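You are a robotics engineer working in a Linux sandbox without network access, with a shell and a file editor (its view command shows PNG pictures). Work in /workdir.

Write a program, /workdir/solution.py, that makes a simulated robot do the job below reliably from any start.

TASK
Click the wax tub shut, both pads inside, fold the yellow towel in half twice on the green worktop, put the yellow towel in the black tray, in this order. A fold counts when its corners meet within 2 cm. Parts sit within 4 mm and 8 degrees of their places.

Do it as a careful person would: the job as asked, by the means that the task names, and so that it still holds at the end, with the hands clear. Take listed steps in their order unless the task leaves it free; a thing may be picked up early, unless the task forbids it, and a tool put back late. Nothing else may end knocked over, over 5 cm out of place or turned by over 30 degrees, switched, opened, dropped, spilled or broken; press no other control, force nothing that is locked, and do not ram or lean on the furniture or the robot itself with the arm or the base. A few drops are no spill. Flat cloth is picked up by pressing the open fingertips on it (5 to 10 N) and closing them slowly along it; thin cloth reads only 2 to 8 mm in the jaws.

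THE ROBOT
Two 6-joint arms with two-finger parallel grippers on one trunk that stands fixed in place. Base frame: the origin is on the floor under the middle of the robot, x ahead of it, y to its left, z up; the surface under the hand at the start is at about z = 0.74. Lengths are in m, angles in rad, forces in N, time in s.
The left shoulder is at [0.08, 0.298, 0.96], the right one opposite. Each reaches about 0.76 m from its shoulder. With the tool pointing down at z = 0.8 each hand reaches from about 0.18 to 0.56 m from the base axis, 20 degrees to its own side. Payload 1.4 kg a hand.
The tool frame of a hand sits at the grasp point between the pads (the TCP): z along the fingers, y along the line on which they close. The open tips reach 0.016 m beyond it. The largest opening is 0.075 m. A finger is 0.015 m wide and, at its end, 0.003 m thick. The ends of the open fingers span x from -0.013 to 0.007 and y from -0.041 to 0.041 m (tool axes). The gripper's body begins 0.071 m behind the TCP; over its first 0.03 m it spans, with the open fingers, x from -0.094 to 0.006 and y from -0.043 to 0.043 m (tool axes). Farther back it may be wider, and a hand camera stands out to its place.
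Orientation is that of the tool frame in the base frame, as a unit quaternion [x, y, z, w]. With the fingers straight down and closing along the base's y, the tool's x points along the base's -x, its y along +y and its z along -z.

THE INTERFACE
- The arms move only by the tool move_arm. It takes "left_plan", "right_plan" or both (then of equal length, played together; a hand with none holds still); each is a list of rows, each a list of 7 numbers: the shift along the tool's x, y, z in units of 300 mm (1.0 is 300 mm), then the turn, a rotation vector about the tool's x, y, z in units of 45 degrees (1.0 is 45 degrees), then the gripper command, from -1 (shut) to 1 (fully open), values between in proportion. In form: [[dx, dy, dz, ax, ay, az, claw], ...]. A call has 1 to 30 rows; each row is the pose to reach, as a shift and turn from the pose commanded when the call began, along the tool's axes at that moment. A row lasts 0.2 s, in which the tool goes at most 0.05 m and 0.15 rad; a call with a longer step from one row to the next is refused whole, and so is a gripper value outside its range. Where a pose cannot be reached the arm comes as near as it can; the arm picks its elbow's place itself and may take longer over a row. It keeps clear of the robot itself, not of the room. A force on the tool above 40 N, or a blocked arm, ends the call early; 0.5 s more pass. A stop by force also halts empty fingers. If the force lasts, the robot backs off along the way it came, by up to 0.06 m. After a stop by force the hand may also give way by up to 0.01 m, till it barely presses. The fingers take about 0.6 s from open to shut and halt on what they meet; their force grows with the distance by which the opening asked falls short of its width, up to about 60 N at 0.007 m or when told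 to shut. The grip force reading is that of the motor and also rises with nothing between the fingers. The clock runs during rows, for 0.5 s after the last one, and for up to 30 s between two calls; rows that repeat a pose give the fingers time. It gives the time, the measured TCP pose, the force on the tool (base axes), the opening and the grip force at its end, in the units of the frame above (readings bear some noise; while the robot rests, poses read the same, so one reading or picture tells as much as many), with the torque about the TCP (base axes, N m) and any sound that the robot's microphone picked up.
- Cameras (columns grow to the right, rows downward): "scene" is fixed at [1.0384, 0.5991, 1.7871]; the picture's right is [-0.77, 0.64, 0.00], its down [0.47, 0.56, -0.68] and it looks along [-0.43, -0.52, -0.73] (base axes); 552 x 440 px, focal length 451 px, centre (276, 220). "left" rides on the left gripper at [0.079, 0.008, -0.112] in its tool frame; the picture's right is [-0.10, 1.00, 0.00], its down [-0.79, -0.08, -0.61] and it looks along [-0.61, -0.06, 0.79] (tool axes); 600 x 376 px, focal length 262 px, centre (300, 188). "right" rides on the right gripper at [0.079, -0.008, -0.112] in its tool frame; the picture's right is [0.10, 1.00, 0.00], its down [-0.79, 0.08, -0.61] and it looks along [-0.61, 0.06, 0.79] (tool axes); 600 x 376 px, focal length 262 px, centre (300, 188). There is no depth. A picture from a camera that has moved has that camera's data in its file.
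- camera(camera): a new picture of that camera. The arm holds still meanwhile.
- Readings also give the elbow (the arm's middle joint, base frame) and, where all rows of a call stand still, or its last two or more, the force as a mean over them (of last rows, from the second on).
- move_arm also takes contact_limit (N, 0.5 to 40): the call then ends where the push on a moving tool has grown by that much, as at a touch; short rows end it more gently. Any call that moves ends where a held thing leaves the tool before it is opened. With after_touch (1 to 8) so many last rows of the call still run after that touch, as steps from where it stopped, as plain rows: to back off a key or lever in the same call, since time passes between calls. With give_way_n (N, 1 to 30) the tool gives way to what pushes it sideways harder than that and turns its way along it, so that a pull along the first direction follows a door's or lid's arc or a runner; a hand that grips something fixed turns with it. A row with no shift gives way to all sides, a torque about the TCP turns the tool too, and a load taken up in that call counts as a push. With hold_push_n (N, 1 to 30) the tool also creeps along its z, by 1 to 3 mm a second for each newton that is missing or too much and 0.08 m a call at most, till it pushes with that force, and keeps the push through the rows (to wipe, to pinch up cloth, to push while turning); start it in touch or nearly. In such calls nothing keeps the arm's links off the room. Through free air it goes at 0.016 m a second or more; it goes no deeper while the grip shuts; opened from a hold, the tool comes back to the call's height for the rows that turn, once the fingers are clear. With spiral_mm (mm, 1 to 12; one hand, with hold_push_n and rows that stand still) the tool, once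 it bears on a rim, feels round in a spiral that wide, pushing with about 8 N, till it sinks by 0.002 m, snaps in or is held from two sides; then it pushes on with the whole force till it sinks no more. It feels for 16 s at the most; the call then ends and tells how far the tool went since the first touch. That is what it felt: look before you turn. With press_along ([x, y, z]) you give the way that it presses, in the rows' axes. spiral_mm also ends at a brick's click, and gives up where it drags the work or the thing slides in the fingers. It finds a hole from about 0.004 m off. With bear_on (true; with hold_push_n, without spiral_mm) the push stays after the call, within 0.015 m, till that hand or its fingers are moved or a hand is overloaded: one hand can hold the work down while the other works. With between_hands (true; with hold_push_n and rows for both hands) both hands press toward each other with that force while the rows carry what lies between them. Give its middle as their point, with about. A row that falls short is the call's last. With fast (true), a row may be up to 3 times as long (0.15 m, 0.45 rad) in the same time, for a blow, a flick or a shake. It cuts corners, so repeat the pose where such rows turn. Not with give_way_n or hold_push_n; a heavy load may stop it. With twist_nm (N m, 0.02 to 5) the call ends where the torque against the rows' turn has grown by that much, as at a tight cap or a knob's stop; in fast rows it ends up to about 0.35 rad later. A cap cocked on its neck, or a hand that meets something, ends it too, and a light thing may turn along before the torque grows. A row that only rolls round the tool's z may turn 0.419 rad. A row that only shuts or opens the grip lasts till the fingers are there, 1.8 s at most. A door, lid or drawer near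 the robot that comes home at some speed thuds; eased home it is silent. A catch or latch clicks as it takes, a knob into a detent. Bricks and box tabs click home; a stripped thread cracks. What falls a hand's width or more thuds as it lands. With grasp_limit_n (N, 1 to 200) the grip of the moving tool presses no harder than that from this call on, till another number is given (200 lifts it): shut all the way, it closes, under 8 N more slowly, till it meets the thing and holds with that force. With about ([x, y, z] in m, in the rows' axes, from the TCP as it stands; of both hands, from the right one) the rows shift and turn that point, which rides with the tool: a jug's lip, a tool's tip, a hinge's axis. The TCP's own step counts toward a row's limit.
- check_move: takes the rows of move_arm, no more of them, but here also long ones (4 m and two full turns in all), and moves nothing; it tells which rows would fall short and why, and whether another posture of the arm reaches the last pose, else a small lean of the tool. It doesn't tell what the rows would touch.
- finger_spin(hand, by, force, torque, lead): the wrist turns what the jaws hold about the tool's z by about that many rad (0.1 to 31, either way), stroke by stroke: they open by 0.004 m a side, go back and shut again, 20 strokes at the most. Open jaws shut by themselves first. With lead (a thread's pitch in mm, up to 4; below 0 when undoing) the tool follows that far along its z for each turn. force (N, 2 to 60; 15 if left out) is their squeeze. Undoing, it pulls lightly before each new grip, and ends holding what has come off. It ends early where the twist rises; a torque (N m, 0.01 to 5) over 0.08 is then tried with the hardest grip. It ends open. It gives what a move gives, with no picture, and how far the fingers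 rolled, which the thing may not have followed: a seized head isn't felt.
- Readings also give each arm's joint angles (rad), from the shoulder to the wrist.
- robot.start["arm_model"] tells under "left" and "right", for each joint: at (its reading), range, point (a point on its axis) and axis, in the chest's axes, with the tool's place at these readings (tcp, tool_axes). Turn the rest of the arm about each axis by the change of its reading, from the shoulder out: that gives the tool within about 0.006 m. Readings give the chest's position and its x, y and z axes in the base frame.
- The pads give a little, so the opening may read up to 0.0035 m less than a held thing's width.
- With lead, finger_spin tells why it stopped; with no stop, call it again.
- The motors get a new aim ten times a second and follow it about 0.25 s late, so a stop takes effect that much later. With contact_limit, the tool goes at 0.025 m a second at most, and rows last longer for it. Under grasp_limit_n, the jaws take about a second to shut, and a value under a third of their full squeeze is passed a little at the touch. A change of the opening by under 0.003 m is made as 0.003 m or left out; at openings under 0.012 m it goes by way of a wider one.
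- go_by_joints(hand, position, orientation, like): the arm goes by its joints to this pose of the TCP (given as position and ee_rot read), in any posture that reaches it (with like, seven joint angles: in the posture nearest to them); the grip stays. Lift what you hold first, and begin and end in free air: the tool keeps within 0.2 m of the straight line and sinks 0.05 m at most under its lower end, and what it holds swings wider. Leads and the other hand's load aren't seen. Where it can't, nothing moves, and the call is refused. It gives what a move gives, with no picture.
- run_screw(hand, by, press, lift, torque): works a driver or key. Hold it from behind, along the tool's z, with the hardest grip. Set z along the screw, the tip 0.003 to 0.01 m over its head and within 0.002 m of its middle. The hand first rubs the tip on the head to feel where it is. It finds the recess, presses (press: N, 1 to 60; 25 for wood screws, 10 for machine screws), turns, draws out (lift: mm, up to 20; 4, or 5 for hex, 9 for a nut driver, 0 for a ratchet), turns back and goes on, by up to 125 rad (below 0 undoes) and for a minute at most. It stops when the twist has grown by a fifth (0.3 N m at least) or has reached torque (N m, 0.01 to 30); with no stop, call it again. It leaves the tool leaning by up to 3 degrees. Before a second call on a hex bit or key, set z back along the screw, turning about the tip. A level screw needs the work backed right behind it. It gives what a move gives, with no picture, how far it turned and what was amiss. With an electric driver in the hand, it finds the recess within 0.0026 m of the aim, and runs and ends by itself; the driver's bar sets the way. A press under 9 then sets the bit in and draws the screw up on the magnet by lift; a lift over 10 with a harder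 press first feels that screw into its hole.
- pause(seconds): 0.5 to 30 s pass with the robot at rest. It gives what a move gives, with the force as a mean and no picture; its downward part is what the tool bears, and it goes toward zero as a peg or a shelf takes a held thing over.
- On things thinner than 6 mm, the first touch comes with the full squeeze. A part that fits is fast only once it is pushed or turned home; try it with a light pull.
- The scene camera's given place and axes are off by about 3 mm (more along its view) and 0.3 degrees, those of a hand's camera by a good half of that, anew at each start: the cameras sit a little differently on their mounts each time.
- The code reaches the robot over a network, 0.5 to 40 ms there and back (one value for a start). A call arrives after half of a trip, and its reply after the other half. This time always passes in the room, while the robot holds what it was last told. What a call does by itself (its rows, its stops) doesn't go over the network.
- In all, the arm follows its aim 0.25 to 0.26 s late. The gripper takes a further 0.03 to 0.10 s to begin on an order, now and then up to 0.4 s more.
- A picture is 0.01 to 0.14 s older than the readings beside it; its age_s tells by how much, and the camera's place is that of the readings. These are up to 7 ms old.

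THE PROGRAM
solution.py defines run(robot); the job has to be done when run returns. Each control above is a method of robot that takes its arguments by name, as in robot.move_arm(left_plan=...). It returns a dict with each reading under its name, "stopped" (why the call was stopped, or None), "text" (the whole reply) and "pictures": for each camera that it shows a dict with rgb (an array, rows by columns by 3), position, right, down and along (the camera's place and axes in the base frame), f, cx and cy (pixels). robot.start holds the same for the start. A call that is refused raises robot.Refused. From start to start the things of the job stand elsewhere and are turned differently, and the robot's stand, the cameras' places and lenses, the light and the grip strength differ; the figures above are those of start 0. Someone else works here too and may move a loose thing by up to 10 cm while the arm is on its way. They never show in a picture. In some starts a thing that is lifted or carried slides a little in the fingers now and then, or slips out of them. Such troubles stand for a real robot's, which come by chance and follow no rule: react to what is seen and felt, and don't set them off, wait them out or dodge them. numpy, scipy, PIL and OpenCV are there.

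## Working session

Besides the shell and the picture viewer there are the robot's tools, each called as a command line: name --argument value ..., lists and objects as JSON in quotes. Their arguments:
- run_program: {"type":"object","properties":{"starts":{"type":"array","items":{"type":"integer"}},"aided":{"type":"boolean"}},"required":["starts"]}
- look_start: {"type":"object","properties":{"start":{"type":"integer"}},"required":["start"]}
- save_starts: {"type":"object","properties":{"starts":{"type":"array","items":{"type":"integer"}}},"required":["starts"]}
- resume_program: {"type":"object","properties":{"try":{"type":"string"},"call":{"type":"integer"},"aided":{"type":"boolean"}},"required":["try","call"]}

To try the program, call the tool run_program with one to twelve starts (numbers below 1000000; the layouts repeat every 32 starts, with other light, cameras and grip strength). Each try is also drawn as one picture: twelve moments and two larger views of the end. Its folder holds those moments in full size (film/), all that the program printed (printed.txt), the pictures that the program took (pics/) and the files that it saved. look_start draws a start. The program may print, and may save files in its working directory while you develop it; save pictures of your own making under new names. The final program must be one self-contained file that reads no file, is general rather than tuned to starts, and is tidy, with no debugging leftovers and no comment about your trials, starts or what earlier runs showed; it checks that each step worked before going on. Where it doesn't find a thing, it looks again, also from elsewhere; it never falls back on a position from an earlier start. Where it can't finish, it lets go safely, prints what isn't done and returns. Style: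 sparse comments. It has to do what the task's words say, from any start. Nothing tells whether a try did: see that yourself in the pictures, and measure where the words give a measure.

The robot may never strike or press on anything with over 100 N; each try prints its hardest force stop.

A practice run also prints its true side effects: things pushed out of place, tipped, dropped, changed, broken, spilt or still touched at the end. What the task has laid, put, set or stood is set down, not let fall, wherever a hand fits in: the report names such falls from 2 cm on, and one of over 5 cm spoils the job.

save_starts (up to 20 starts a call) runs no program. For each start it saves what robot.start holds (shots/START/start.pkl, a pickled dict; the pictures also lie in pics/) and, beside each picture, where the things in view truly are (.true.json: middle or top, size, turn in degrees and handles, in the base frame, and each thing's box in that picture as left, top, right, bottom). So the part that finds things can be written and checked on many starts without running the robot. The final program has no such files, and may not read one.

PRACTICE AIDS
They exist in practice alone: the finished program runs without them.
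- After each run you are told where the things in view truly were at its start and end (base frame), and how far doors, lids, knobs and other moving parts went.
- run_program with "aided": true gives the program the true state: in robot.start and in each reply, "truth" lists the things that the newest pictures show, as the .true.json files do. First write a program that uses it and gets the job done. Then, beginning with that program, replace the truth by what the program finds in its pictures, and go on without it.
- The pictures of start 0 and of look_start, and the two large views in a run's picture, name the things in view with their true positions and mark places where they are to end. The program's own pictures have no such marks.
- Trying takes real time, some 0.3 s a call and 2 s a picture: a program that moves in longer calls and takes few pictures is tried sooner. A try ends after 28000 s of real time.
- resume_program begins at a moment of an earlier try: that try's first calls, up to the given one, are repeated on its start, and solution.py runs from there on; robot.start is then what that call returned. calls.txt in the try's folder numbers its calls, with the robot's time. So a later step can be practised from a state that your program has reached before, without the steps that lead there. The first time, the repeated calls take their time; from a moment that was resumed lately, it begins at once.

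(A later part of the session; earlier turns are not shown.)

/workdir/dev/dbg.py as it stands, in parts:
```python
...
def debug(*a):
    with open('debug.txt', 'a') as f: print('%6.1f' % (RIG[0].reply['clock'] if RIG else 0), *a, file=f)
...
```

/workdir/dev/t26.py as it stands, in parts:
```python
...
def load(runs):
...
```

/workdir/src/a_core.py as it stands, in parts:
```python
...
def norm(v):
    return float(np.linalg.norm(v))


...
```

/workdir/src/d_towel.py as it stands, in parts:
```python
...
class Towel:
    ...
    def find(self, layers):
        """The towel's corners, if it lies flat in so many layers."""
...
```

```bash
cd /workdir && cat > dev/t30.py <<'E'
import sys,glob,re,numpy as np
np.set_printoptions(precision=1,suppress=True,linewidth=250)
num=lambda s: np.array(s.split(),float)
R=[];N=[]
for d in sorted(sum([glob.glob('/workdir/runs/%s_*'%a) for a in sys.argv[1].split(',')],[])):
    try: T=open(d+'/debug.txt').read()
    except: continue
    if 'TOWEL FOLD1' not in T or d.endswith('115_start376'): continue
    t=T[T.find('MARK first'):T.find('MARK second')]
    g=lambda tag: np.array(eval(re.findall(r'TOWEL %s (\[\[.*\]\])'%tag,t)[-1]),float)
    F=g('FOLD1'); l=F[3,:2]-F[2,:2]; l/=np.linalg.norm(l); ax=np.array([[l[1],-l[0]],l])
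    L=g('lift'); La=g('laid')
    m=re.findall(r'lift \| l tip \[(.*?)\].* w (\S+) g (\S+) \| r tip \[(.*?)\].* w (\S+) g (\S+)',t)[-1]
    la=re.findall(r'laid \| l tip \[(.*?)\].* \| r tip \[(.*?)\]',t)[-1]
    ov=[float((re.findall(r'overhang %s \[(\S+),'%s,t) or ['nan'])[-1]) for s in ('left','right')]
    tl,tr=num(m[0]),num(m[3]); ll,lr=num(la[0]),num(la[1])
    R.append([*(F[0,:2]-F[3,:2])@ax.T,*(F[1,:2]-F[2,:2])@ax.T,F[1,2]-740,*ov,float(m[1]),float(m[2]),float(m[4]),float(m[5]),*(L[1,:2]-tr[:2])@ax.T,L[1,2]-tr[2],*(lr[:2]-La[2,:2])@ax.T,lr[2]-740,*(La[1,:2]-lr[:2])@ax.T,La[1,2]-lr[2],*(F[2,:2]-La[2,:2])@ax.T,t.count('STOP')]); N.append(d[14:])
R=np.array(R); names='a ya b yb zB ovL ovR wl gl wr gr Bx By Bz tx ty tz LBx LBy LBz mCx mCy stop'.split()
print(' '*13,' '.join('%4s'%n for n in names))
for i in np.argsort(np.hypot(R[:,2],R[:,3])): print(N[i].ljust(13),' '.join('%4.0f'%x if not n.startswith('w') else '%4.1f'%x for n,x in zip(names,R[i])))
R=np.nan_to_num(R)
print('mean'.ljust(13),' '.join('%4.1f'%x for x in R.mean(0))); print('sd'.ljust(13),' '.join('%4.1f'%x for x in R.std(0)))
for k in range(4): print(('corr '+names[k]).ljust(13),' '.join('%4.0f'%(100*x) for x in np.corrcoef(R.T)[k]))
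E
python3 dev/t30.py 115,120,122,125,126,134
```

```text
                 a   ya    b   yb   zB  ovL  ovR   wl   gl   wr   gr   Bx   By   Bz   tx   ty   tz  LBx  LBy  LBz  mCx  mCy stop
115_start358    -2   -1    1    7   17   -2    3  4.6   14  4.6   19    0  -12    2  -30   19   19   -1  -13    2    0    0    0
126_start448    -2    1   -0    7   13    5    6  3.8   60  4.2   18    2  -13    2  -33   24   22    2  -15    0    0    0    0
126_start461   -11    1    1    7   18    8    4  4.2   13  3.8   56    3  -15    2  -31   22   22    2  -15    3    0    0    1
115_start356    -3    2    1    8   19    5    3  3.5   56  3.3   12   -1  -11   -2  -36   22   23   -2  -11   -3    0    0    0
134_start484    -1   -1   -0    8   18    4    1  3.8   38  3.4   15   -2   -9   -3  -41   17   23   -2   -7   -5   -0   -1    2
134_start479    -1    0    3    8   16    0   -1  4.4   34  3.9   52   -0  -17    2  -31   27   22    1  -16    2    0    0    0
115_start380    -7   -0   -0    8   16   -3   11  4.0   52  2.5   52    1   -9   -3  -36   21   20   -1  -10   -1    0    0    1
126_start451    -2   -3   -2    9   21    3    5  3.9   52  3.5   52    0  -14    0  -34   26   20   -1  -13    1    0    0    0
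125_start435     1   -1    0    9   17   -6    0  3.9   58  5.1    9    1  -14   -1  -32   25   21   -0  -14   -1    0    0    0
126_start444    -0   -1   -4    8   21    3   11  3.8   52  3.8   52    3  -13   -2  -37   23   22    1  -14   -2   -1    0    0
126_start445    -4   -1   -2    9   19    6    3  3.6   60  2.9   60   -1   -7    0  -36   18   20   -2   -8    0   -1   -1    0
134_start493    -6   -0    3    9   18   -5   12  4.6   17  4.0    7    4  -12   -3  -34   24   22    4  -13   -2   -1   -0    0
120_start403     2   -2    1   10   19    1    1  3.8   58  2.8   57   -1  -14    0  -31   25   22   -2  -14   -1    0    0    0
126_start474    -3    4    2   10   17    3   -3  3.0   52  3.6   51    2  -16    4  -35   24   22    1  -15    4    0    0    1
126_start453    -3    4    0   10   16   -3    1  4.7   18  4.7   16    5  -13    2  -37   26   22    3  -16    2    0    0    0
125_start430    -2    3   -0   10   13   -1    6  4.5   18  3.5   59    1  -13   -1  -34   26   22   -1  -13   -2    0    0    1
126_start447    -3    2   -1   10   13   -3   -2  3.8   52  3.5   52   -0  -13    2  -33   26   20    0  -13    2    0    0    0
125_start415     0    0   -2   10   21   -1    2  3.8   46  3.5   49    1   -6    2  -33   21   24    1   -6    2    0    0    0
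125_start433     2   -0    1   11   18    2    9  3.5   55  3.8   55    0   -9    2  -35   21   21    0   -9    2    0    0    0
120_start400    -5   -3   -1   11   17   -5    5  3.6   52  2.5   52    1  -10    0  -38   24   22   -1  -11   -2   -0   -1    1
120_start409     4   -1    3   11   16    0    0  4.0   20  3.7   59    2  -15    2  -31   25   21    2  -14    2    0    0    0
115_start371    -9    2   -1   11   18   -5   -3  5.5    7  5.5    7    0  -13    1  -31   23   18   -0  -12    1    0    0    1
125_start432    -3   -1   -1   11   21   -4   -5  3.9   52  5.0   11   -1  -14   -2  -31   28   22   -2  -14   -3    0    0    0
125_start414     1    2    4   11   14    4    5  4.1   51  3.5   51    4  -13   -0  -31   26   22    3  -15   -2    0    0    1
115_start378   -10    4    4   11   17    3   -3  4.8    6  4.8    5   -0  -10   -1  -36   19   23   -2   -9   -1    0    0    0
125_start429    -5   -1   -1   12   19    1    7  2.9   56  2.9   56    4  -11   -2  -37   21   22    3  -10   -2    0    0    0
134_start497     6   -3    1   12   20    2   15  4.0   55  3.4   25    1  -10   -0  -31   25   24    0  -11   -1    0    0    1
120_start404     1   -1    0   12   19    4    6  5.5    7  3.1   24    2  -10   -2  -35   25   23   -1  -11   -5    0    0    1
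134_start495   -12    5   -3   12   12    1    1  3.5   54  4.8    8   -1  -16    0  -29   27   22   -3  -15    1    0    0    1
126_start450    -1    0   -4   11   22    1    1  4.0   50  5.0   11   -1  -11   -3  -31   27   22   -2  -12   -4    0    0    0
115_start359    -3    1   -0   12   13    3    1  4.0   32  3.2   52   -2  -13    0  -30   27   22   -3  -11   -0    0    0    0
125_start431     3   -6   -1   12   17    6    4  3.6   55  2.8   55   -3  -13   -2  -35   25   23   -6  -13   -3   -0   -1    0
125_start434    -3    0   -5   12   10   -4   -9  4.9   15  2.5   58    0   -8   15  -32   21   20   -1   -8   14    0    0    0
125_start428   -13    2    1   13   18    4    3  4.1   18  3.6   19    1  -10   -1  -33   23   20   -1  -12   -1    0    0    0
134_start480    -4    1    5   13   18    2    2  4.2   52  3.5   21    2   -7    3  -34   26   22    2   -8    2    0    0    0
115_start357    -6    3    2   14   11    1    3  3.5   60  2.5   61    3   -7   12  -30   27   23    2   -9   12    0    0    0
125_start412    -1    2    4   13   16   10    6  4.0   52  2.6   52   -3  -11   -2  -33   26   21   -4  -13   -2    0    0    0
120_start401     0    0    2   14   21    2    0  3.3   55  3.5   55    2  -13    1  -33   29   22    2  -13    0    0    0    0
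134_start499    -1    3    8   12   17   -3   -3  3.9   58  3.7   58    2  -12    2  -27   25   21    2  -13    2    0    0    0
120_start406    -3    1    6   13   18    1    3  3.9   46  2.6   57   -1  -11   -1  -33   26   22   -2  -11   -2   -1    0    1
120_start408    -2   -2   -3   15   17   -1   -7  4.0   45  3.6   60   -2  -12    0  -31   28   21   -4  -12   -1    0    0    1
120_start411    -5    5    2   15   16   -9   -4  3.9   54  4.3   14    2  -13   -1  -33   30   22    1  -15   -1    0    0    2
122_start404     0    3    1   15   14   10    2  3.9   53  2.7   53   -1   -9   -4  -32   28   22   -2  -11   -6    0    0    1
126_start446    -2    3    7   14   17    2    4  4.0   51  3.5   16    1  -12   -0  -31   26   23   -1  -13   -2    0    0    0
134_start481    -2   -2    1   16   18    7   -5  3.8   41  4.1   15   -2  -11    0  -33   25   21   -3  -10    0    0    0    1
134_start476    -5    2    6   15   17    3   -1  3.4   53  2.6   52   -0  -10   -1  -34   26   21   -2  -11    0    0    0    0
125_start413    -5    3    4   16   13    3    0  4.8   16  3.2   60    1  -11    1  -26   28   22    0  -12    2    0    0    0
115_start355    -3    3   -3   16   17    6    4  3.3   52  3.3   52   -2  -16   -1  -34   30   21   -6  -16    2    0    0    0
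115_start382   -13    6   -0   16   15   -3    3  4.9    8  4.1   17    0  -13   -0  -34   27   21   -1  -13   -2    0    0    0
115_start386    -5    1    8   15   16   -2    0  4.0   17  2.7   50    0  -10   -2  -34   23   22   -1  -11   -3    0    0    0
126_start452    -6   -2  -11   14   18   -5   -8  4.8    9  2.6   55   -3  -13   -4  -33   22   20   -5  -14   -6   -4   -3    0
120_start407    -3   -0    8   17   15   -2    1  3.3   53  3.3   13   -2  -12   -2  -31   28   23   -4  -12   -1    0    0    0
134_start506    -3    1   10   16   12   -4    0  3.4   46  2.6   51    4   -7   17  -33   26   22    4   -7   17    0    0    1
120_start405    -0   -1   -7   17   11    0  -11  5.0   15  2.5   51   -1  -10   12  -29   26   22   -2   -8   12    0    0    0
134_start494    -6    3   13   17   19   -2    2  3.8   18  3.5   15    0   -8   -0  -32   27   22   -1   -8    0    0    0    1
126_start449     1   -2    6   21   17   -5    2  3.2   54  2.6   54    0    2   -2  -37   26   24   -1    2   -3    0    0    2
134_start477    -3    0   14   17   15    6    7  2.9   61  3.6   15    1  -10   -3  -29   26   24   -0  -10   -2    0    0    0
120_start410    -0    4   14   18    9   -7    1  3.1   51  2.6   51    2   -6   16  -34   27   23    3   -7   16   -1    0    1
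mean          -2.9  0.8  1.6 12.3 16.6  0.6  1.7  4.0 40.6  3.5 38.5  0.5 -11.2  0.9 -32.9 24.8 21.7 -0.7 -11.5  0.6 -0.2 -0.1  0.4
sd             3.8  2.4  4.6  3.2  2.9  4.2  4.9  0.6 18.2  0.8 20.0  1.9  3.1  4.6  2.7  2.8  1.2  2.3  3.2  4.7  0.6  0.4  0.6
corr a         100  -51    4   -1   12   12   13  -20   40  -21   29   -3    8    5    0   14   30    5   11   -0    9    5   -1
corr ya        -51  100   30   16  -40   -8  -15    8  -17   22  -21   23   -9   17   14   24   -4   23  -18   19   14   33    6
corr b           4   30  100   40  -18   -4   18  -36   15  -11  -12   32   30   14   15   21   39   33   26   16   28   39   16
corr yb         -1   16   40  100  -30  -13  -27  -20    2  -36    7  -16   45   18   17   52   25  -19   46   17   -3    5   18
```

```bash
cd /workdir && cat > dev/t31.py <<'E'
import sys,pickle,re,numpy as np,cv2
rows=[]
for r in sys.argv[1:]:
    L=pickle.load(open('runs/%s/log.pkl'%r,'rb')); T=open('runs/%s/debug.txt'%r).read()
    tl=float(re.findall(r'(\S+) +TOWEL lift',T)[0]); tf=float(re.findall(r'(\S+) +TOWEL FOLD1',T)[0]); ta=float(re.findall(r'(\S+) +TOWEL laid',T)[0]); t2=float(re.findall(r'(\S+) approach right',T[T.find('MARK second'):])[0])
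    P=[e for e in L if e[0]=='pic' and e[1]=='right']
    pick=lambda t:min(P,key=lambda e:abs(e[-1]-t))[2]['rgb']
    rows.append(np.hstack([cv2.resize(pick(t),(420,263)) for t in (tl,ta,tf,t2)]))
cv2.imwrite('/tmp/a.png',np.vstack(rows)[...,::-1])
E
python3 dev/t31.py 134_start477 134_start494 134_start506 134_start484
```

```text
(no output)
```

View /tmp/a.png

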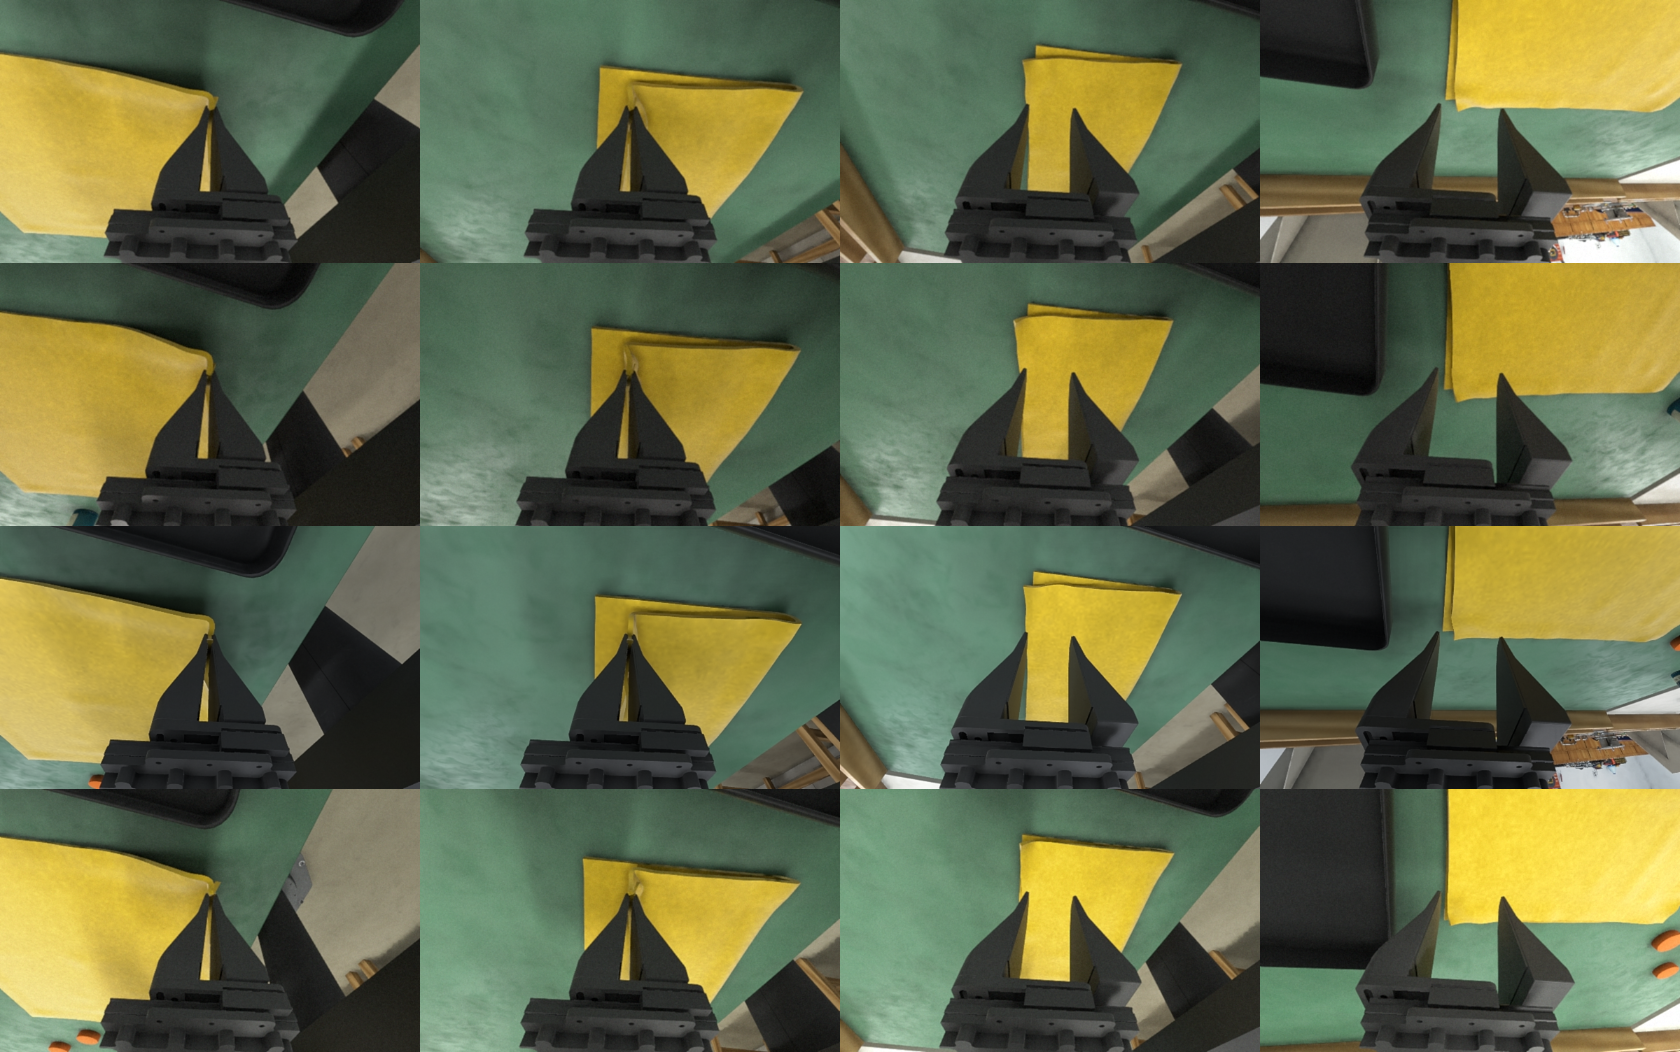

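```bash
cd /workdir && mkdir -p dev/src_v7 && cp src/*.py dev/src_v7/ && wc -l src/*.py && cat src/d_towel.py
```

```text
  345 src/a_core.py
  404 src/b_vision.py
  338 src/c_tub.py
  343 src/d_towel.py
   27 src/e_survey.py
   22 src/f_main.py
   10 src/f_stow.py
   34 src/f_stroke.py
   15 src/f_tub.py
   18 src/g_final.py
 1556 total


class Hold:
    """A hand's hold on an edge of the cloth; inward leads from that edge across the cloth."""

    def __init__(self, arm, edge, inward, yaw, bite, tilt=0.0):
        self.arm, self.edge, self.inward, self.yaw = arm, edge, inward, yaw
        self.opening, self.tilt, self.pitch = bite + 0.006, tilt, 0.0
        self.grip, self.target, self.radius, self.flat = None, None, None, 0.0

    def facing(self, tilt):
        return rot(np.cross(way(self.yaw), UP) * self.pitch) @ facing(self.yaw, tilt, heading(self.inward))

    def pose(self, p):
        toward = heading(self.inward) if self.inward[0] > 0.7 else self.arm.bearing(p)
        return p, self.arm.leaning(p, self.facing(self.tilt), toward)

    def suit(self, places):
        """Leans the hand forward, for the whole of the hold, till it gets to these places at their tilts."""
        for self.pitch in np.radians(np.arange(0, 25, 4)):
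            if all(self.arm.bend(p, self.facing(tilt)) > 0.8 for p, tilt in places):
                break

    def over(self, height):
        """The pose with the outer fingertip so high above the worktop, just outside the edge."""
        jaws = self.inward * np.cos(self.tilt) + UP * np.sin(self.tilt)
        return self.pose(at(self.edge - self.inward * 0.006, TABLE + height) + jaws * self.opening / 2)

    def arc(self, half, degrees):
        """A pose on the arc round the place where the fold is to lie; midway it is flatter, so the cloth stays slack."""
        angle = np.radians(degrees)
        hinge = at(self.target - self.inward * half, TABLE)
        radius = self.radius * (1 - self.flat * max(np.sin(2 * angle) - 0.3, 0) / 0.7)
        return self.pose(hinge + radius * (self.inward * np.cos(angle) + UP * np.sin(angle)))


class Towel:
    """Both hands fold the near edge onto the far one; the right folds the strip and draws it into the tray."""

    def __init__(self, rig):
        self.rig = rig
        self.size = None
        self.holds = []
        self.tries = 0

    def find(self, layers):
        """The towel's corners, if it lies flat in so many layers."""
        def corners_in(view):
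            corners = towel_corners(view, TABLE + 0.004 * layers)
            if corners is None:
                return None
            sides = np.linalg.norm(corners - np.roll(corners, -1, 0), axis=1)
            size = sides[1:].mean() if layers == 1 else self.size
            expected = size / np.array([1 + (layers > 2), 1 + (layers > 1)] * 2)
            debug('find', mm(corners[:, :2]).tolist(), mm(sides - expected))
            tw(self.rig)
            if size > 0.2 and np.all(np.abs(sides - expected - 0.004 * layers) < 0.032 + 0.002 * layers):
                self.size = size
                return corners

        return self.rig.seek(corners_in, "towel, flat and square,")

    def approach(self, holds, locate):
        """Comes down over the edges; locate(hold, view) tells where a hand's edge really is."""
        rig = self.rig
        for height in (0.08, 0.045, 0.045, 0.045):
            rig.move({h.arm: [h.over(height)] for h in holds}, opening=holds[0].opening)
            shifts = []
            for hold in holds:
                edge = locate(hold, rig.look(hold.arm))
                debug('approach', hold.arm.name, mm(hold.edge), edge is not None and mm(edge))
                if edge is None or norm(edge[:2] - hold.edge[:2]) > 0.04:
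                    raise Again("the towel isn't where it was seen")
                shifts.append(norm(edge[:2] - hold.edge[:2]))
                hold.edge = edge
            if height < 0.05 and max(shifts) < 0.009:
                return
        raise Again("the towel's edge can't be made out")

    def gather(self, holds, opening):
        """Works the jaws slowly over to an opening while the fingertips press on the cloth."""
        rig, arms = self.rig, [hold.arm for hold in holds]
        for _ in range(4):
            rig.play({arm: [(rig.bearing_on(arm, -7 * UP), arm.opening)] * 2 for arm in arms})
            show(rig, 'pressed', arms)
            # The jaws take no step under 3 mm without opening first.
            steps = int(np.clip(min(abs(opening - arm.opening) for arm in arms) / 0.0033, 1, 16 if holds[0].tilt else 8))
            plans = {}
            for hold, arm in zip(holds, arms):
                # A tilted hand has to sink as it shuts, to keep its outer finger down.
                change = opening - arm.opening
                rise = np.linalg.pinv(arm.fk(arm.q)[2]) @ np.r_[UP * np.sin(hold.tilt) * change / 2, 0, 0, 0]
                plans[arm] = [(arm.sent + rise * t, arm.opening + change * t) for t in np.arange(1, steps + 1) / steps]
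            if not rig.play(plans, grasp_limit_n=200) or any(abs(opening - arm.width) < 0.012 for arm in arms):
                break
            for arm in arms:
                arm.opening = arm.width

    def pinch(self, holds, layers):
        """Sets one finger on the cloth and the other on the worktop beside it, presses, shuts them slowly and lifts."""
        rig, arms, height = self.rig, [hold.arm for hold in holds], 0.016 + 0.004 * layers
        rig.move({h.arm: [h.over(height)] for h in holds}, step=0.012)
        rig.settle({h.arm: h.over(height)[0] for h in holds}, across=0.0015, height=0.005)
        rig.move({h.arm: [h.over(-0.002)] for h in holds}, step=0.005)
        if any(arm.p[2] > TABLE + 0.025 for arm in arms):
            raise Again("a finger has landed on something")
        self.holds = holds
        for hold in holds:
            hold.grip = hold.arm.p
        self.gather(holds, 0.0)
        rig.grip(arms, 0.0, rows=1)
        show(rig, 'shut', arms)
        # Jaws that a stop has halted squeeze again only on a changed order.
        halted = [arm for arm in arms if arm.squeeze < 15]
        if halted:
            rig.play({arm: [(arm.motor, opening) for opening in (0.004, 0.0, 0.0)] for arm in halted})
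            show(rig, 'resqueezed', arms)
        widths = LEAST_WIDTHS[layers]
        if any(arm.width < widths[min(self.tries, len(widths)) - 1] for arm in arms):
            # Opened the way they were shut, the fingers put the layers back as they lay.
            for arm in arms:
                arm.opening = max(arm.width, 0.012)
            self.gather(holds, holds[0].opening)
            self.holds = []
            rig.move({h.arm: [h.pose(at(h.arm.p, TABLE + 0.1))] for h in holds})
            shots(rig, 'UNDONE', arms, False)
            raise Again("the jaws hold too few layers")
        self.carry({arm: [(at(arm.p, TABLE + 0.04), arm.R)] for arm in arms}, step=0.012)
        shots(rig, 'lift', arms, False)
        if any(arm.width < widths[-1] for arm in arms):
            raise Again("a layer has slipped")

    def carry(self, paths, step=0.02, hold=1):
        """Moves with the cloth in hand."""
        for _ in range(3):
            stop = self.rig.move(paths, step=step, hold=hold)
            if any(arm.width < 0.0012 for arm in paths):
                raise Again("the towel has slipped")
            if not stop:
                return
            paths = {arm: path[-1:] for arm, path in paths.items()}
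        raise Again("the hand is held up")

    def let_go(self):
        """Lowers what the hands hold, opens them and lifts them clear."""
        rig, holds, self.holds = self.rig, self.holds, []
        if holds:
            rig.move({h.arm: [h.pose(at(h.arm.p, TABLE + 0.02))] for h in holds}, step=0.012, contact_limit=12)
            rig.grip([h.arm for h in holds], holds[0].opening, rows=2)
            rig.move({h.arm: [h.pose(at(h.arm.p, TABLE + 0.1))] for h in holds})

    def corner(self, arm, guess, normals):
        """A corner that lies on the worktop and its edges' normals, as the scene camera or else the hand sees them."""
        for camera in (None, arm):
            found = find_corner(self.rig.look(camera).towel_border(guess[2]), guess, normals, 0.12, 0.05)
            debug('corner', 'hand' if camera else 'scene', arm.name, found and mm(found[0]))
            if found:
                return found
        raise Again("a far corner can't be seen")

    def overhang(self, hold, layers):
        """How far the held edge would lie beyond the opposite one, reckoned from where the fold is; None if that is hidden."""
        probe = hold.target + way(hold.yaw) * 0.04
        for camera in (hold.arm, None):
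            view, half = self.rig.look(camera), 0.07 if camera or layers > 1 else 0.15
            far = rounded_edge(view, probe, hold.inward, 0.0025 * layers, half, 0.02)
            fold = rounded_edge(view, probe - hold.inward * self.size / 2, -hold.inward, 0.01 * layers - 0.003, half, 0.04)
            if far is not None and fold is not None:
                debug('overhang', hold.arm.name, [round(1000 * (self.size - 2 * (far - fold) @ hold.inward)), 'h' if camera else 's'], 'radius', mm(hold.radius))
                return self.size - 2 * (far - fold) @ hold.inward
        return None

    def lay(self, holds, layers, low, high):
        """Lays the held edge on the opposite one, and lays it anew till its overhang is between low and high."""
        half, angles, aim = self.size / 2, (90, 65, 42, 22, 7 + 2 * layers), (low + high) / 2
        for tries_left in range(3, -1, -1):
            self.carry({h.arm: [h.arc(half, angle) for angle in angles] for h in holds})
            overs = [self.overhang(hold, layers) for hold in holds]
            show(self.rig, 'laid', [h.arm for h in holds])
            tw(self.rig, 'laid')
            if not tries_left or all(over is None or low < over <= high for over in overs):
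                return
            # A fold rolls on when it is pulled, but goes back only when it is lifted.
            too_far = any(over and over > high for over in overs)
            back = (25, 45, 75, 100, 65) if too_far else (25,)
            self.carry({h.arm: [h.arc(half, angle) for angle in back] for h in holds}, step=0.025, hold=0)
            for hold, over in zip(holds, overs):
                if over and over > high:
                    hold.radius -= np.clip(0.45 * (over - aim), 0.006, 0.016)
                elif over and over <= low:
                    hold.radius += np.clip(0.7 * (aim - over), 0.005, 0.016)
            angles, low = angles[-3:], min(low, -0.003)

    def first_fold(self):
        rig, inset = self.rig, 0.015
        tray = rig.seek(find_tray, "tray")
        corners = self.find(1)
        scene, half = rig.look(), self.size / 2
        ahead, left = towel_axes(corners)
        holds = [Hold(arm, corner - left * arm.side * inset, ahead, heading(-left * arm.side), 0.03)
                 for arm, corner in zip(rig.arms, corners)]

        def near_corner(hold, view):
            side = left * hold.arm.side
            found = find_corner(view.towel_border(), hold.edge + side * inset, [-ahead, side], 0.1)
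            return found and found[0] - side * inset

        self.approach(holds, near_corner)
        self.pinch(holds, 1)
        # The far edge is drawn within reach, as far as leaves the fold on the worktop and room beside tray and tub.
        far = max(0.49, worktop_edge(scene) + 0.028 + half * (1 + abs(left[0])))
        middle, apart = (holds[0].edge + holds[1].edge) / 2, (holds[0].grip - holds[1].grip) @ left + 0.004
        miss = ((holds[0].grip + holds[1].grip) / 2 - middle) @ left
        middle = middle + ahead * (max(far - 0.25, 0.228 + half * abs(left[0])) - middle[0])
        shifts = [max(0.052 - beside(tray, middle + ahead * 0.17 - left * half), 0.0)]
        shifts += [(foot - middle) @ left - half - 0.05 for foot in find_round(scene, "tub")]
        debug('shifts', mm(shifts))
        middle = middle + left * np.clip(min(shifts), -0.02, 0.04)
        self.carry({h.arm: [h.pose(at(middle + left * h.arm.side * apart / 2, TABLE + 0.17))] for h in holds})
        for hold, flat in zip(holds, (0.12, 0.14)):
            hold.target, hold.radius, hold.flat = at(hold.arm.p + ahead * 0.25, CLOTH), 0.1495, flat
        self.carry({h.arm: [h.arc(half, 90)] for h in holds})
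        ends = [self.corner(h.arm, h.target + left * h.arm.side * inset, [ahead, left * h.arm.side])[0] for h in holds]
        tw(rig, 'far')
        left = unit(ends[0] - ends[1])
        # The top layer's right corner is to fall a little short: inside the second fold it gains on the outer one.
        middle = (ends[0] + ends[1]) / 2 + left * (0.005 + miss)
        for hold in holds:
            hold.target = middle + left * hold.arm.side * apart / 2
            hold.inward, hold.yaw = np.cross(left, UP), heading(-left * hold.arm.side)
        self.lay(holds, 1, -0.03, 0.03)
        self.holds = []
        rig.grip(rig.arms, 0.035, rows=2)
        # The open fingers comb the rolled-up edge flat.
        rig.move({h.arm: [h.pose(at(h.arm.p + h.inward * 0.045, TABLE + 0.027))] for h in holds}, step=0.012)
        rig.move({h.arm: [h.pose(at(h.arm.p - h.inward * 0.04, TABLE + 0.1))] for h in holds})
        shots(rig, 'FOLD1', None, False)

    def take_side(self, hold, back, layers, tray):
        """Takes hold of the right edge, so far back from its far corner."""
        rig, left, ahead = self.rig, hold.inward, way(hold.yaw)
        room = beside(tray, hold.edge)
        debug('room', mm(room))
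        if room < 0.028:
            p, R = hold.pose(at(hold.edge + left * 0.08, TABLE + 0.0025 * layers - 0.005))
            rig.slide(hold.arm, p, R, left * (0.045 - min(room, 0.028)), 0.05)
            raise Again("the towel lies too close to the tray")

        def locate(hold, view):
            top = TABLE + 0.0055 * layers
            rim = edge_line(view.towel_border(top), at(hold.edge + ahead * back + left * 0.08, top), ahead)
            edge = edge_line(view.towel_border(TABLE + 0.003 * layers), hold.edge, -left, 0.05)
            return edge and edge[0] + ahead * ((rim[0] - edge[0]) @ ahead - back if rim else 0)

        self.approach([hold], locate)
        self.pinch([hold], layers)

    def second_fold(self):
        rig, arm, half = self.rig, self.rig.right, self.size / 2
        tray, back = rig.seek(find_tray, "tray"), half / 2 - 0.007
        corners = self.find(2)
        ahead, left = towel_axes(corners)
        hold = Hold(arm, corners[2] - ahead * back, left, heading(ahead), 0.042, 0.14)
        crease = rounded_edge(rig.look(), corners[1] + left * 0.05, -ahead, 0.007, 0.045, 0.025)
        # The left edge is drawn within reach, as far as leaves the fold clear of the tray.
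        target = corners[3] - ahead * back - left * 0.02
        while norm((target - arm.base)[:2]) > 0.42 and beside(tray, target) > half + 0.075:
            target = target - left * 0.005
        top, lean = at(target - left * 0.255, TABLE + 0.16), -0.2
        hold.suit([(hold.edge, hold.tilt), (top, 0), (top + left * 0.09, 0), (target - left * 0.04 + UP * 0.02, lean)])
        debug('pitch', np.degrees(hold.pitch))
        self.take_side(hold, back, 2, tray)
        if crease is not None:
            # The two layers' edges needn't be flush; the crease tells where they end on average.
            back += np.clip(half - (hold.grip - crease) @ ahead - back, -0.012, 0.012) / 2
        debug('back', mm(back))
        hold.tilt, hold.target, hold.radius, hold.flat = 0.0, target, 0.146 + 0.01 * hold.pitch, 0.1
        rise = at(max(hold.edge, top, key=lambda p: p @ left), TABLE + 0.12)
        self.carry({arm: [hold.pose(rise), hold.pose(top), hold.arc(half, 100)]})
        corner, normals = self.corner(arm, at(target + ahead * back, TABLE + 0.008), [left, ahead])
        tw(rig, 'far')
        left = unit(left + normals[0])
        ahead = np.cross(left, UP)
        far = rounded_edge(rig.look(), corner - left * 0.05, ahead, 0.003, 0.045, 0.025)
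        back += 0.006 if far is None else 0.002 + (corner - far) @ ahead
        debug('back', mm(back))
        hold.target, hold.inward, hold.yaw, hold.tilt = corner - ahead * back, left, heading(ahead), lean
        self.lay([hold], 2, -0.005, 0.029)
        debug('lean', np.degrees(np.arcsin(arm.R[:, 2] @ hold.inward)))
        self.holds = []
        rig.grip([arm], 0.055, rows=2)
        rig.move({arm: [hold.pose(arm.p + left * 0.01 + UP * 0.03), hold.pose(at(arm.p - left * 0.02, TABLE + 0.12))]}, step=0.015)
        shots(rig, 'FOLD2', [arm], True)

    def stow(self):
        """Takes the stack by its fold; the free edges trail over the tray's rim, so that none of them turns under."""
        rig, arm = self.rig, self.rig.right
        tray = rig.seek(find_tray, "tray")
        corners = self.find(4)
        ahead, left = towel_axes(corners)
        nearer, bite, tilt = STACK_GRIPS[(self.tries - 1) % len(STACK_GRIPS)]
        debug('PROBE', nearer, bite, tilt)
        hold = Hold(arm, (corners[1] + corners[2]) / 2 - ahead * nearer, left, heading(ahead), bite, tilt)

        def way_in(middle, turn):
            return [middle - way(turn) * 0.022 + way(turn + np.pi / 2) * across + UP * height for across, height in
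                    ((0.125, 0.074), (0.05, 0.074), (-0.005, 0.07), (-0.028, 0.058), (-0.042, 0.035))]

        hold.suit([(p, hold.tilt) for p in [hold.edge] + way_in(*tray)])
        self.take_side(hold, self.size / 4 + nearer, 4, tray)
        self.carry({arm: [hold.pose(at(hold.edge + left * 0.01, TABLE + 0.062))]}, step=0.012)
        for part in (slice(0, 3), slice(3, 5)):
            tray = find_tray(rig.look()) or tray
            hold.yaw, hold.inward = tray[1], way(tray[1] + np.pi / 2)
            self.carry({arm: [hold.pose(p) for p in way_in(*tray)[part]]}, step=0.015)
            shots(rig, 'mid' if part.start else 'over', [arm], False)
        for _ in range(2):
            view = rig.look()
            tray = find_tray(view) or tray
            trailing = towel_extent(view, tray)[1, 1]
            debug('trailing', mm(trailing))
            if not 0.112 < trailing < 0.2 or beside(tray, arm.p) < 0.05 - TRAY:
                break
            self.carry({arm: [hold.pose(arm.p - hold.inward * min(trailing - 0.1, 0.03))]}, step=0.012)
        self.holds = []
        rig.grip([arm], 0.04, rows=4)
        rig.move({arm: [hold.pose(at(arm.p, TABLE + 0.14))]}, step=0.015)
        shots(rig, 'STOWED', [arm], True)
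        tray = rig.seek(find_tray, "tray")
        debug('stowed', mm(towel_extent(rig.look(), tray)).tolist())
        if np.abs(towel_extent(rig.look(), tray)).max() > TRAY / 2 - 0.007:
            raise Trouble("the towel doesn't lie inside the tray")

    def do(self, step):
        why = ""
        for self.tries in range(1, 9):
            try:
                return step()
            except Again as again:
                why = str(again)
                debug('AGAIN', again)
                self.let_go()
        raise Trouble(why)
```

```bash
cd /workdir && cat dev/t30.py && cat dev/d2.py && cat dev/final.py && cat src/g_final.py
```

```text
import sys,glob,re,numpy as np
np.set_printoptions(precision=1,suppress=True,linewidth=250)
num=lambda s: np.array(s.split(),float)
R=[];N=[]
for d in sorted(sum([glob.glob('/workdir/runs/%s_*'%a) for a in sys.argv[1].split(',')],[])):
    try: T=open(d+'/debug.txt').read()
    except: continue
    if 'TOWEL FOLD1' not in T or d.endswith('115_start376'): continue
    t=T[T.find('MARK first'):T.find('MARK second')]
    g=lambda tag: np.array(eval(re.findall(r'TOWEL %s (\[\[.*\]\])'%tag,t)[-1]),float)
    F=g('FOLD1'); l=F[3,:2]-F[2,:2]; l/=np.linalg.norm(l); ax=np.array([[l[1],-l[0]],l])
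    L=g('lift'); La=g('laid')
    m=re.findall(r'lift \| l tip \[(.*?)\].* w (\S+) g (\S+) \| r tip \[(.*?)\].* w (\S+) g (\S+)',t)[-1]
    la=re.findall(r'laid \| l tip \[(.*?)\].* \| r tip \[(.*?)\]',t)[-1]
    ov=[float((re.findall(r'overhang %s \[(\S+),'%s,t) or ['nan'])[-1]) for s in ('left','right')]
    tl,tr=num(m[0]),num(m[3]); ll,lr=num(la[0]),num(la[1])
    R.append([*(F[0,:2]-F[3,:2])@ax.T,*(F[1,:2]-F[2,:2])@ax.T,F[1,2]-740,*ov,float(m[1]),float(m[2]),float(m[4]),float(m[5]),*(L[1,:2]-tr[:2])@ax.T,L[1,2]-tr[2],*(lr[:2]-La[2,:2])@ax.T,lr[2]-740,*(La[1,:2]-lr[:2])@ax.T,La[1,2]-lr[2],*(F[2,:2]-La[2,:2])@ax.T,t.count('STOP')]); N.append(d[14:])
R=np.array(R); names='a ya b yb zB ovL ovR wl gl wr gr Bx By Bz tx ty tz LBx LBy LBz mCx mCy stop'.split()
print(' '*13,' '.join('%4s'%n for n in names))
for i in np.argsort(np.hypot(R[:,2],R[:,3])): print(N[i].ljust(13),' '.join('%4.0f'%x if not n.startswith('w') else '%4.1f'%x for n,x in zip(names,R[i])))
R=np.nan_to_num(R)
print('mean'.ljust(13),' '.join('%4.1f'%x for x in R.mean(0))); print('sd'.ljust(13),' '.join('%4.1f'%x for x in R.std(0)))
for k in range(4): print(('corr '+names[k]).ljust(13),' '.join('%4.0f'%(100*x) for x in np.corrcoef(R.T)[k]))
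import sys,glob,re
import numpy as np
np.set_printoptions(precision=1,suppress=True,linewidth=200)
num=lambda s: np.array(s.split(),float)
out=[]
names='a ya b yb m1 tip exB exC eyB eyC m2 | sxB sxC syB syC mS pitch'.split()
for d in sorted(sum([glob.glob('/workdir/runs/%s_*'%a) for a in sys.argv[1].split(',')],[])):
    T=open(d+'/debug.txt').read()
    if 'TOWEL STOWED' not in T: print(d,'incomplete'); continue
    t1=T[T.find('MARK first'):T.find('MARK second')]; t2=T[T.find('MARK second'):T.find('MARK stow')]
    g=lambda tag,t: np.array(eval(re.findall(r'TOWEL %s (\[\[.*\]\])'%tag,t)[-1]),float)[:,:2]
    F1=g('FOLD1',t1); l=F1[3]-F1[2]; l/=np.linalg.norm(l); ax=np.array([[l[1],-l[0]],l])
    def c(kind,arm,t,true,ax):
        m=re.findall(r'corner %s %s \[(.*?)\]'%(kind,arm),t)
        return (num(m[-1])[:2]-true)@ax.T if m else [np.nan]*2
    o=[*(F1[0]-F1[3])@ax.T,*(F1[1]-F1[2])@ax.T,max(np.linalg.norm(F1[0]-F1[3]),np.linalg.norm(F1[1]-F1[2]))]
    F=g('FOLD2',t2); co=np.array(eval(re.findall(r'find (\[\[.*\]\])',T)[-1])); l=co[0]+co[3]-co[1]-co[2]; l/=np.linalg.norm(l); ax=np.array([[l[1],-l[0]],l])
    tip=num(re.findall(r'laid . r tip \[(.*?)\]',t2)[-1])[:2]
    mx=lambda X: max(np.linalg.norm(p-q) for p in X for q in X)
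    e=(F-F[3])@ax.T; S=g('STOWED',T); s=S-S[3]
    o+=[((tip-F[3])@ax.T)[0],e[1,0],e[2,0],e[1,1],e[2,1],mx(F),s[1,0],s[2,0],s[1,1],s[2,1],mx(S),float(re.findall(r'pitch (\S+)',t2)[-1])]
    out.append(o); print(d.split('/')[-1][9:].rjust(4),' '.join('%3.0f'%x for x in o),' '.join(re.findall(r'overhang right \[(\S+),',t2)),'AGAIN'*('AGAIN' in T[T.find('MARK first'):]))
out=np.array(out); print('    ',' '.join('%3s'%n for n in names if n!='|')); print('    ',' '.join('%3.0f'%x for x in np.nanmean(out,0))); print('    ',' '.join('%3.1f'%x for x in np.nanstd(out,0)))
import re, sys
parts = ['a_core', 'b_vision', 'c_tub', 'd_towel', 'e_survey', 'g_final']
text = '\n\n\n'.join(open(f'/workdir/src/{p}.py').read().strip('\n') for p in parts) + '\n'
lines = [l for l in text.split('\n') if not re.match(r'\s*(debug|show|shots|tw)\(', l)]
text = re.sub(r'\n{4,}', '\n\n\n', '\n'.join(lines))
open(sys.argv[1] if len(sys.argv) > 1 else '/workdir/solution.py', 'w').write(text)


def run(robot):
    rig = Rig(robot)
    tub, towel = Tub(rig), Towel(rig)
    steps = [("shutting the tub on both pads", lambda: tub.close(survey(rig))),
             ("the first fold", lambda: towel.do(towel.first_fold)),
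             ("the second fold", lambda: towel.do(towel.second_fold)),
             ("laying the towel in the tray", lambda: towel.do(towel.stow))]
    try:
        while steps:
            steps[0][1]()
            steps.pop(0)
    except (Trouble, Again, robot.Refused) as trouble:
        print(f"Not done: {', '.join(name for name, _ in steps)} ({trouble}).")
        for release in (tub.set_down if tub.carried else towel.let_go, lambda: rig.park(rig.arms, OPEN)):
            with suppress(Trouble, Again, robot.Refused):
                release()
```

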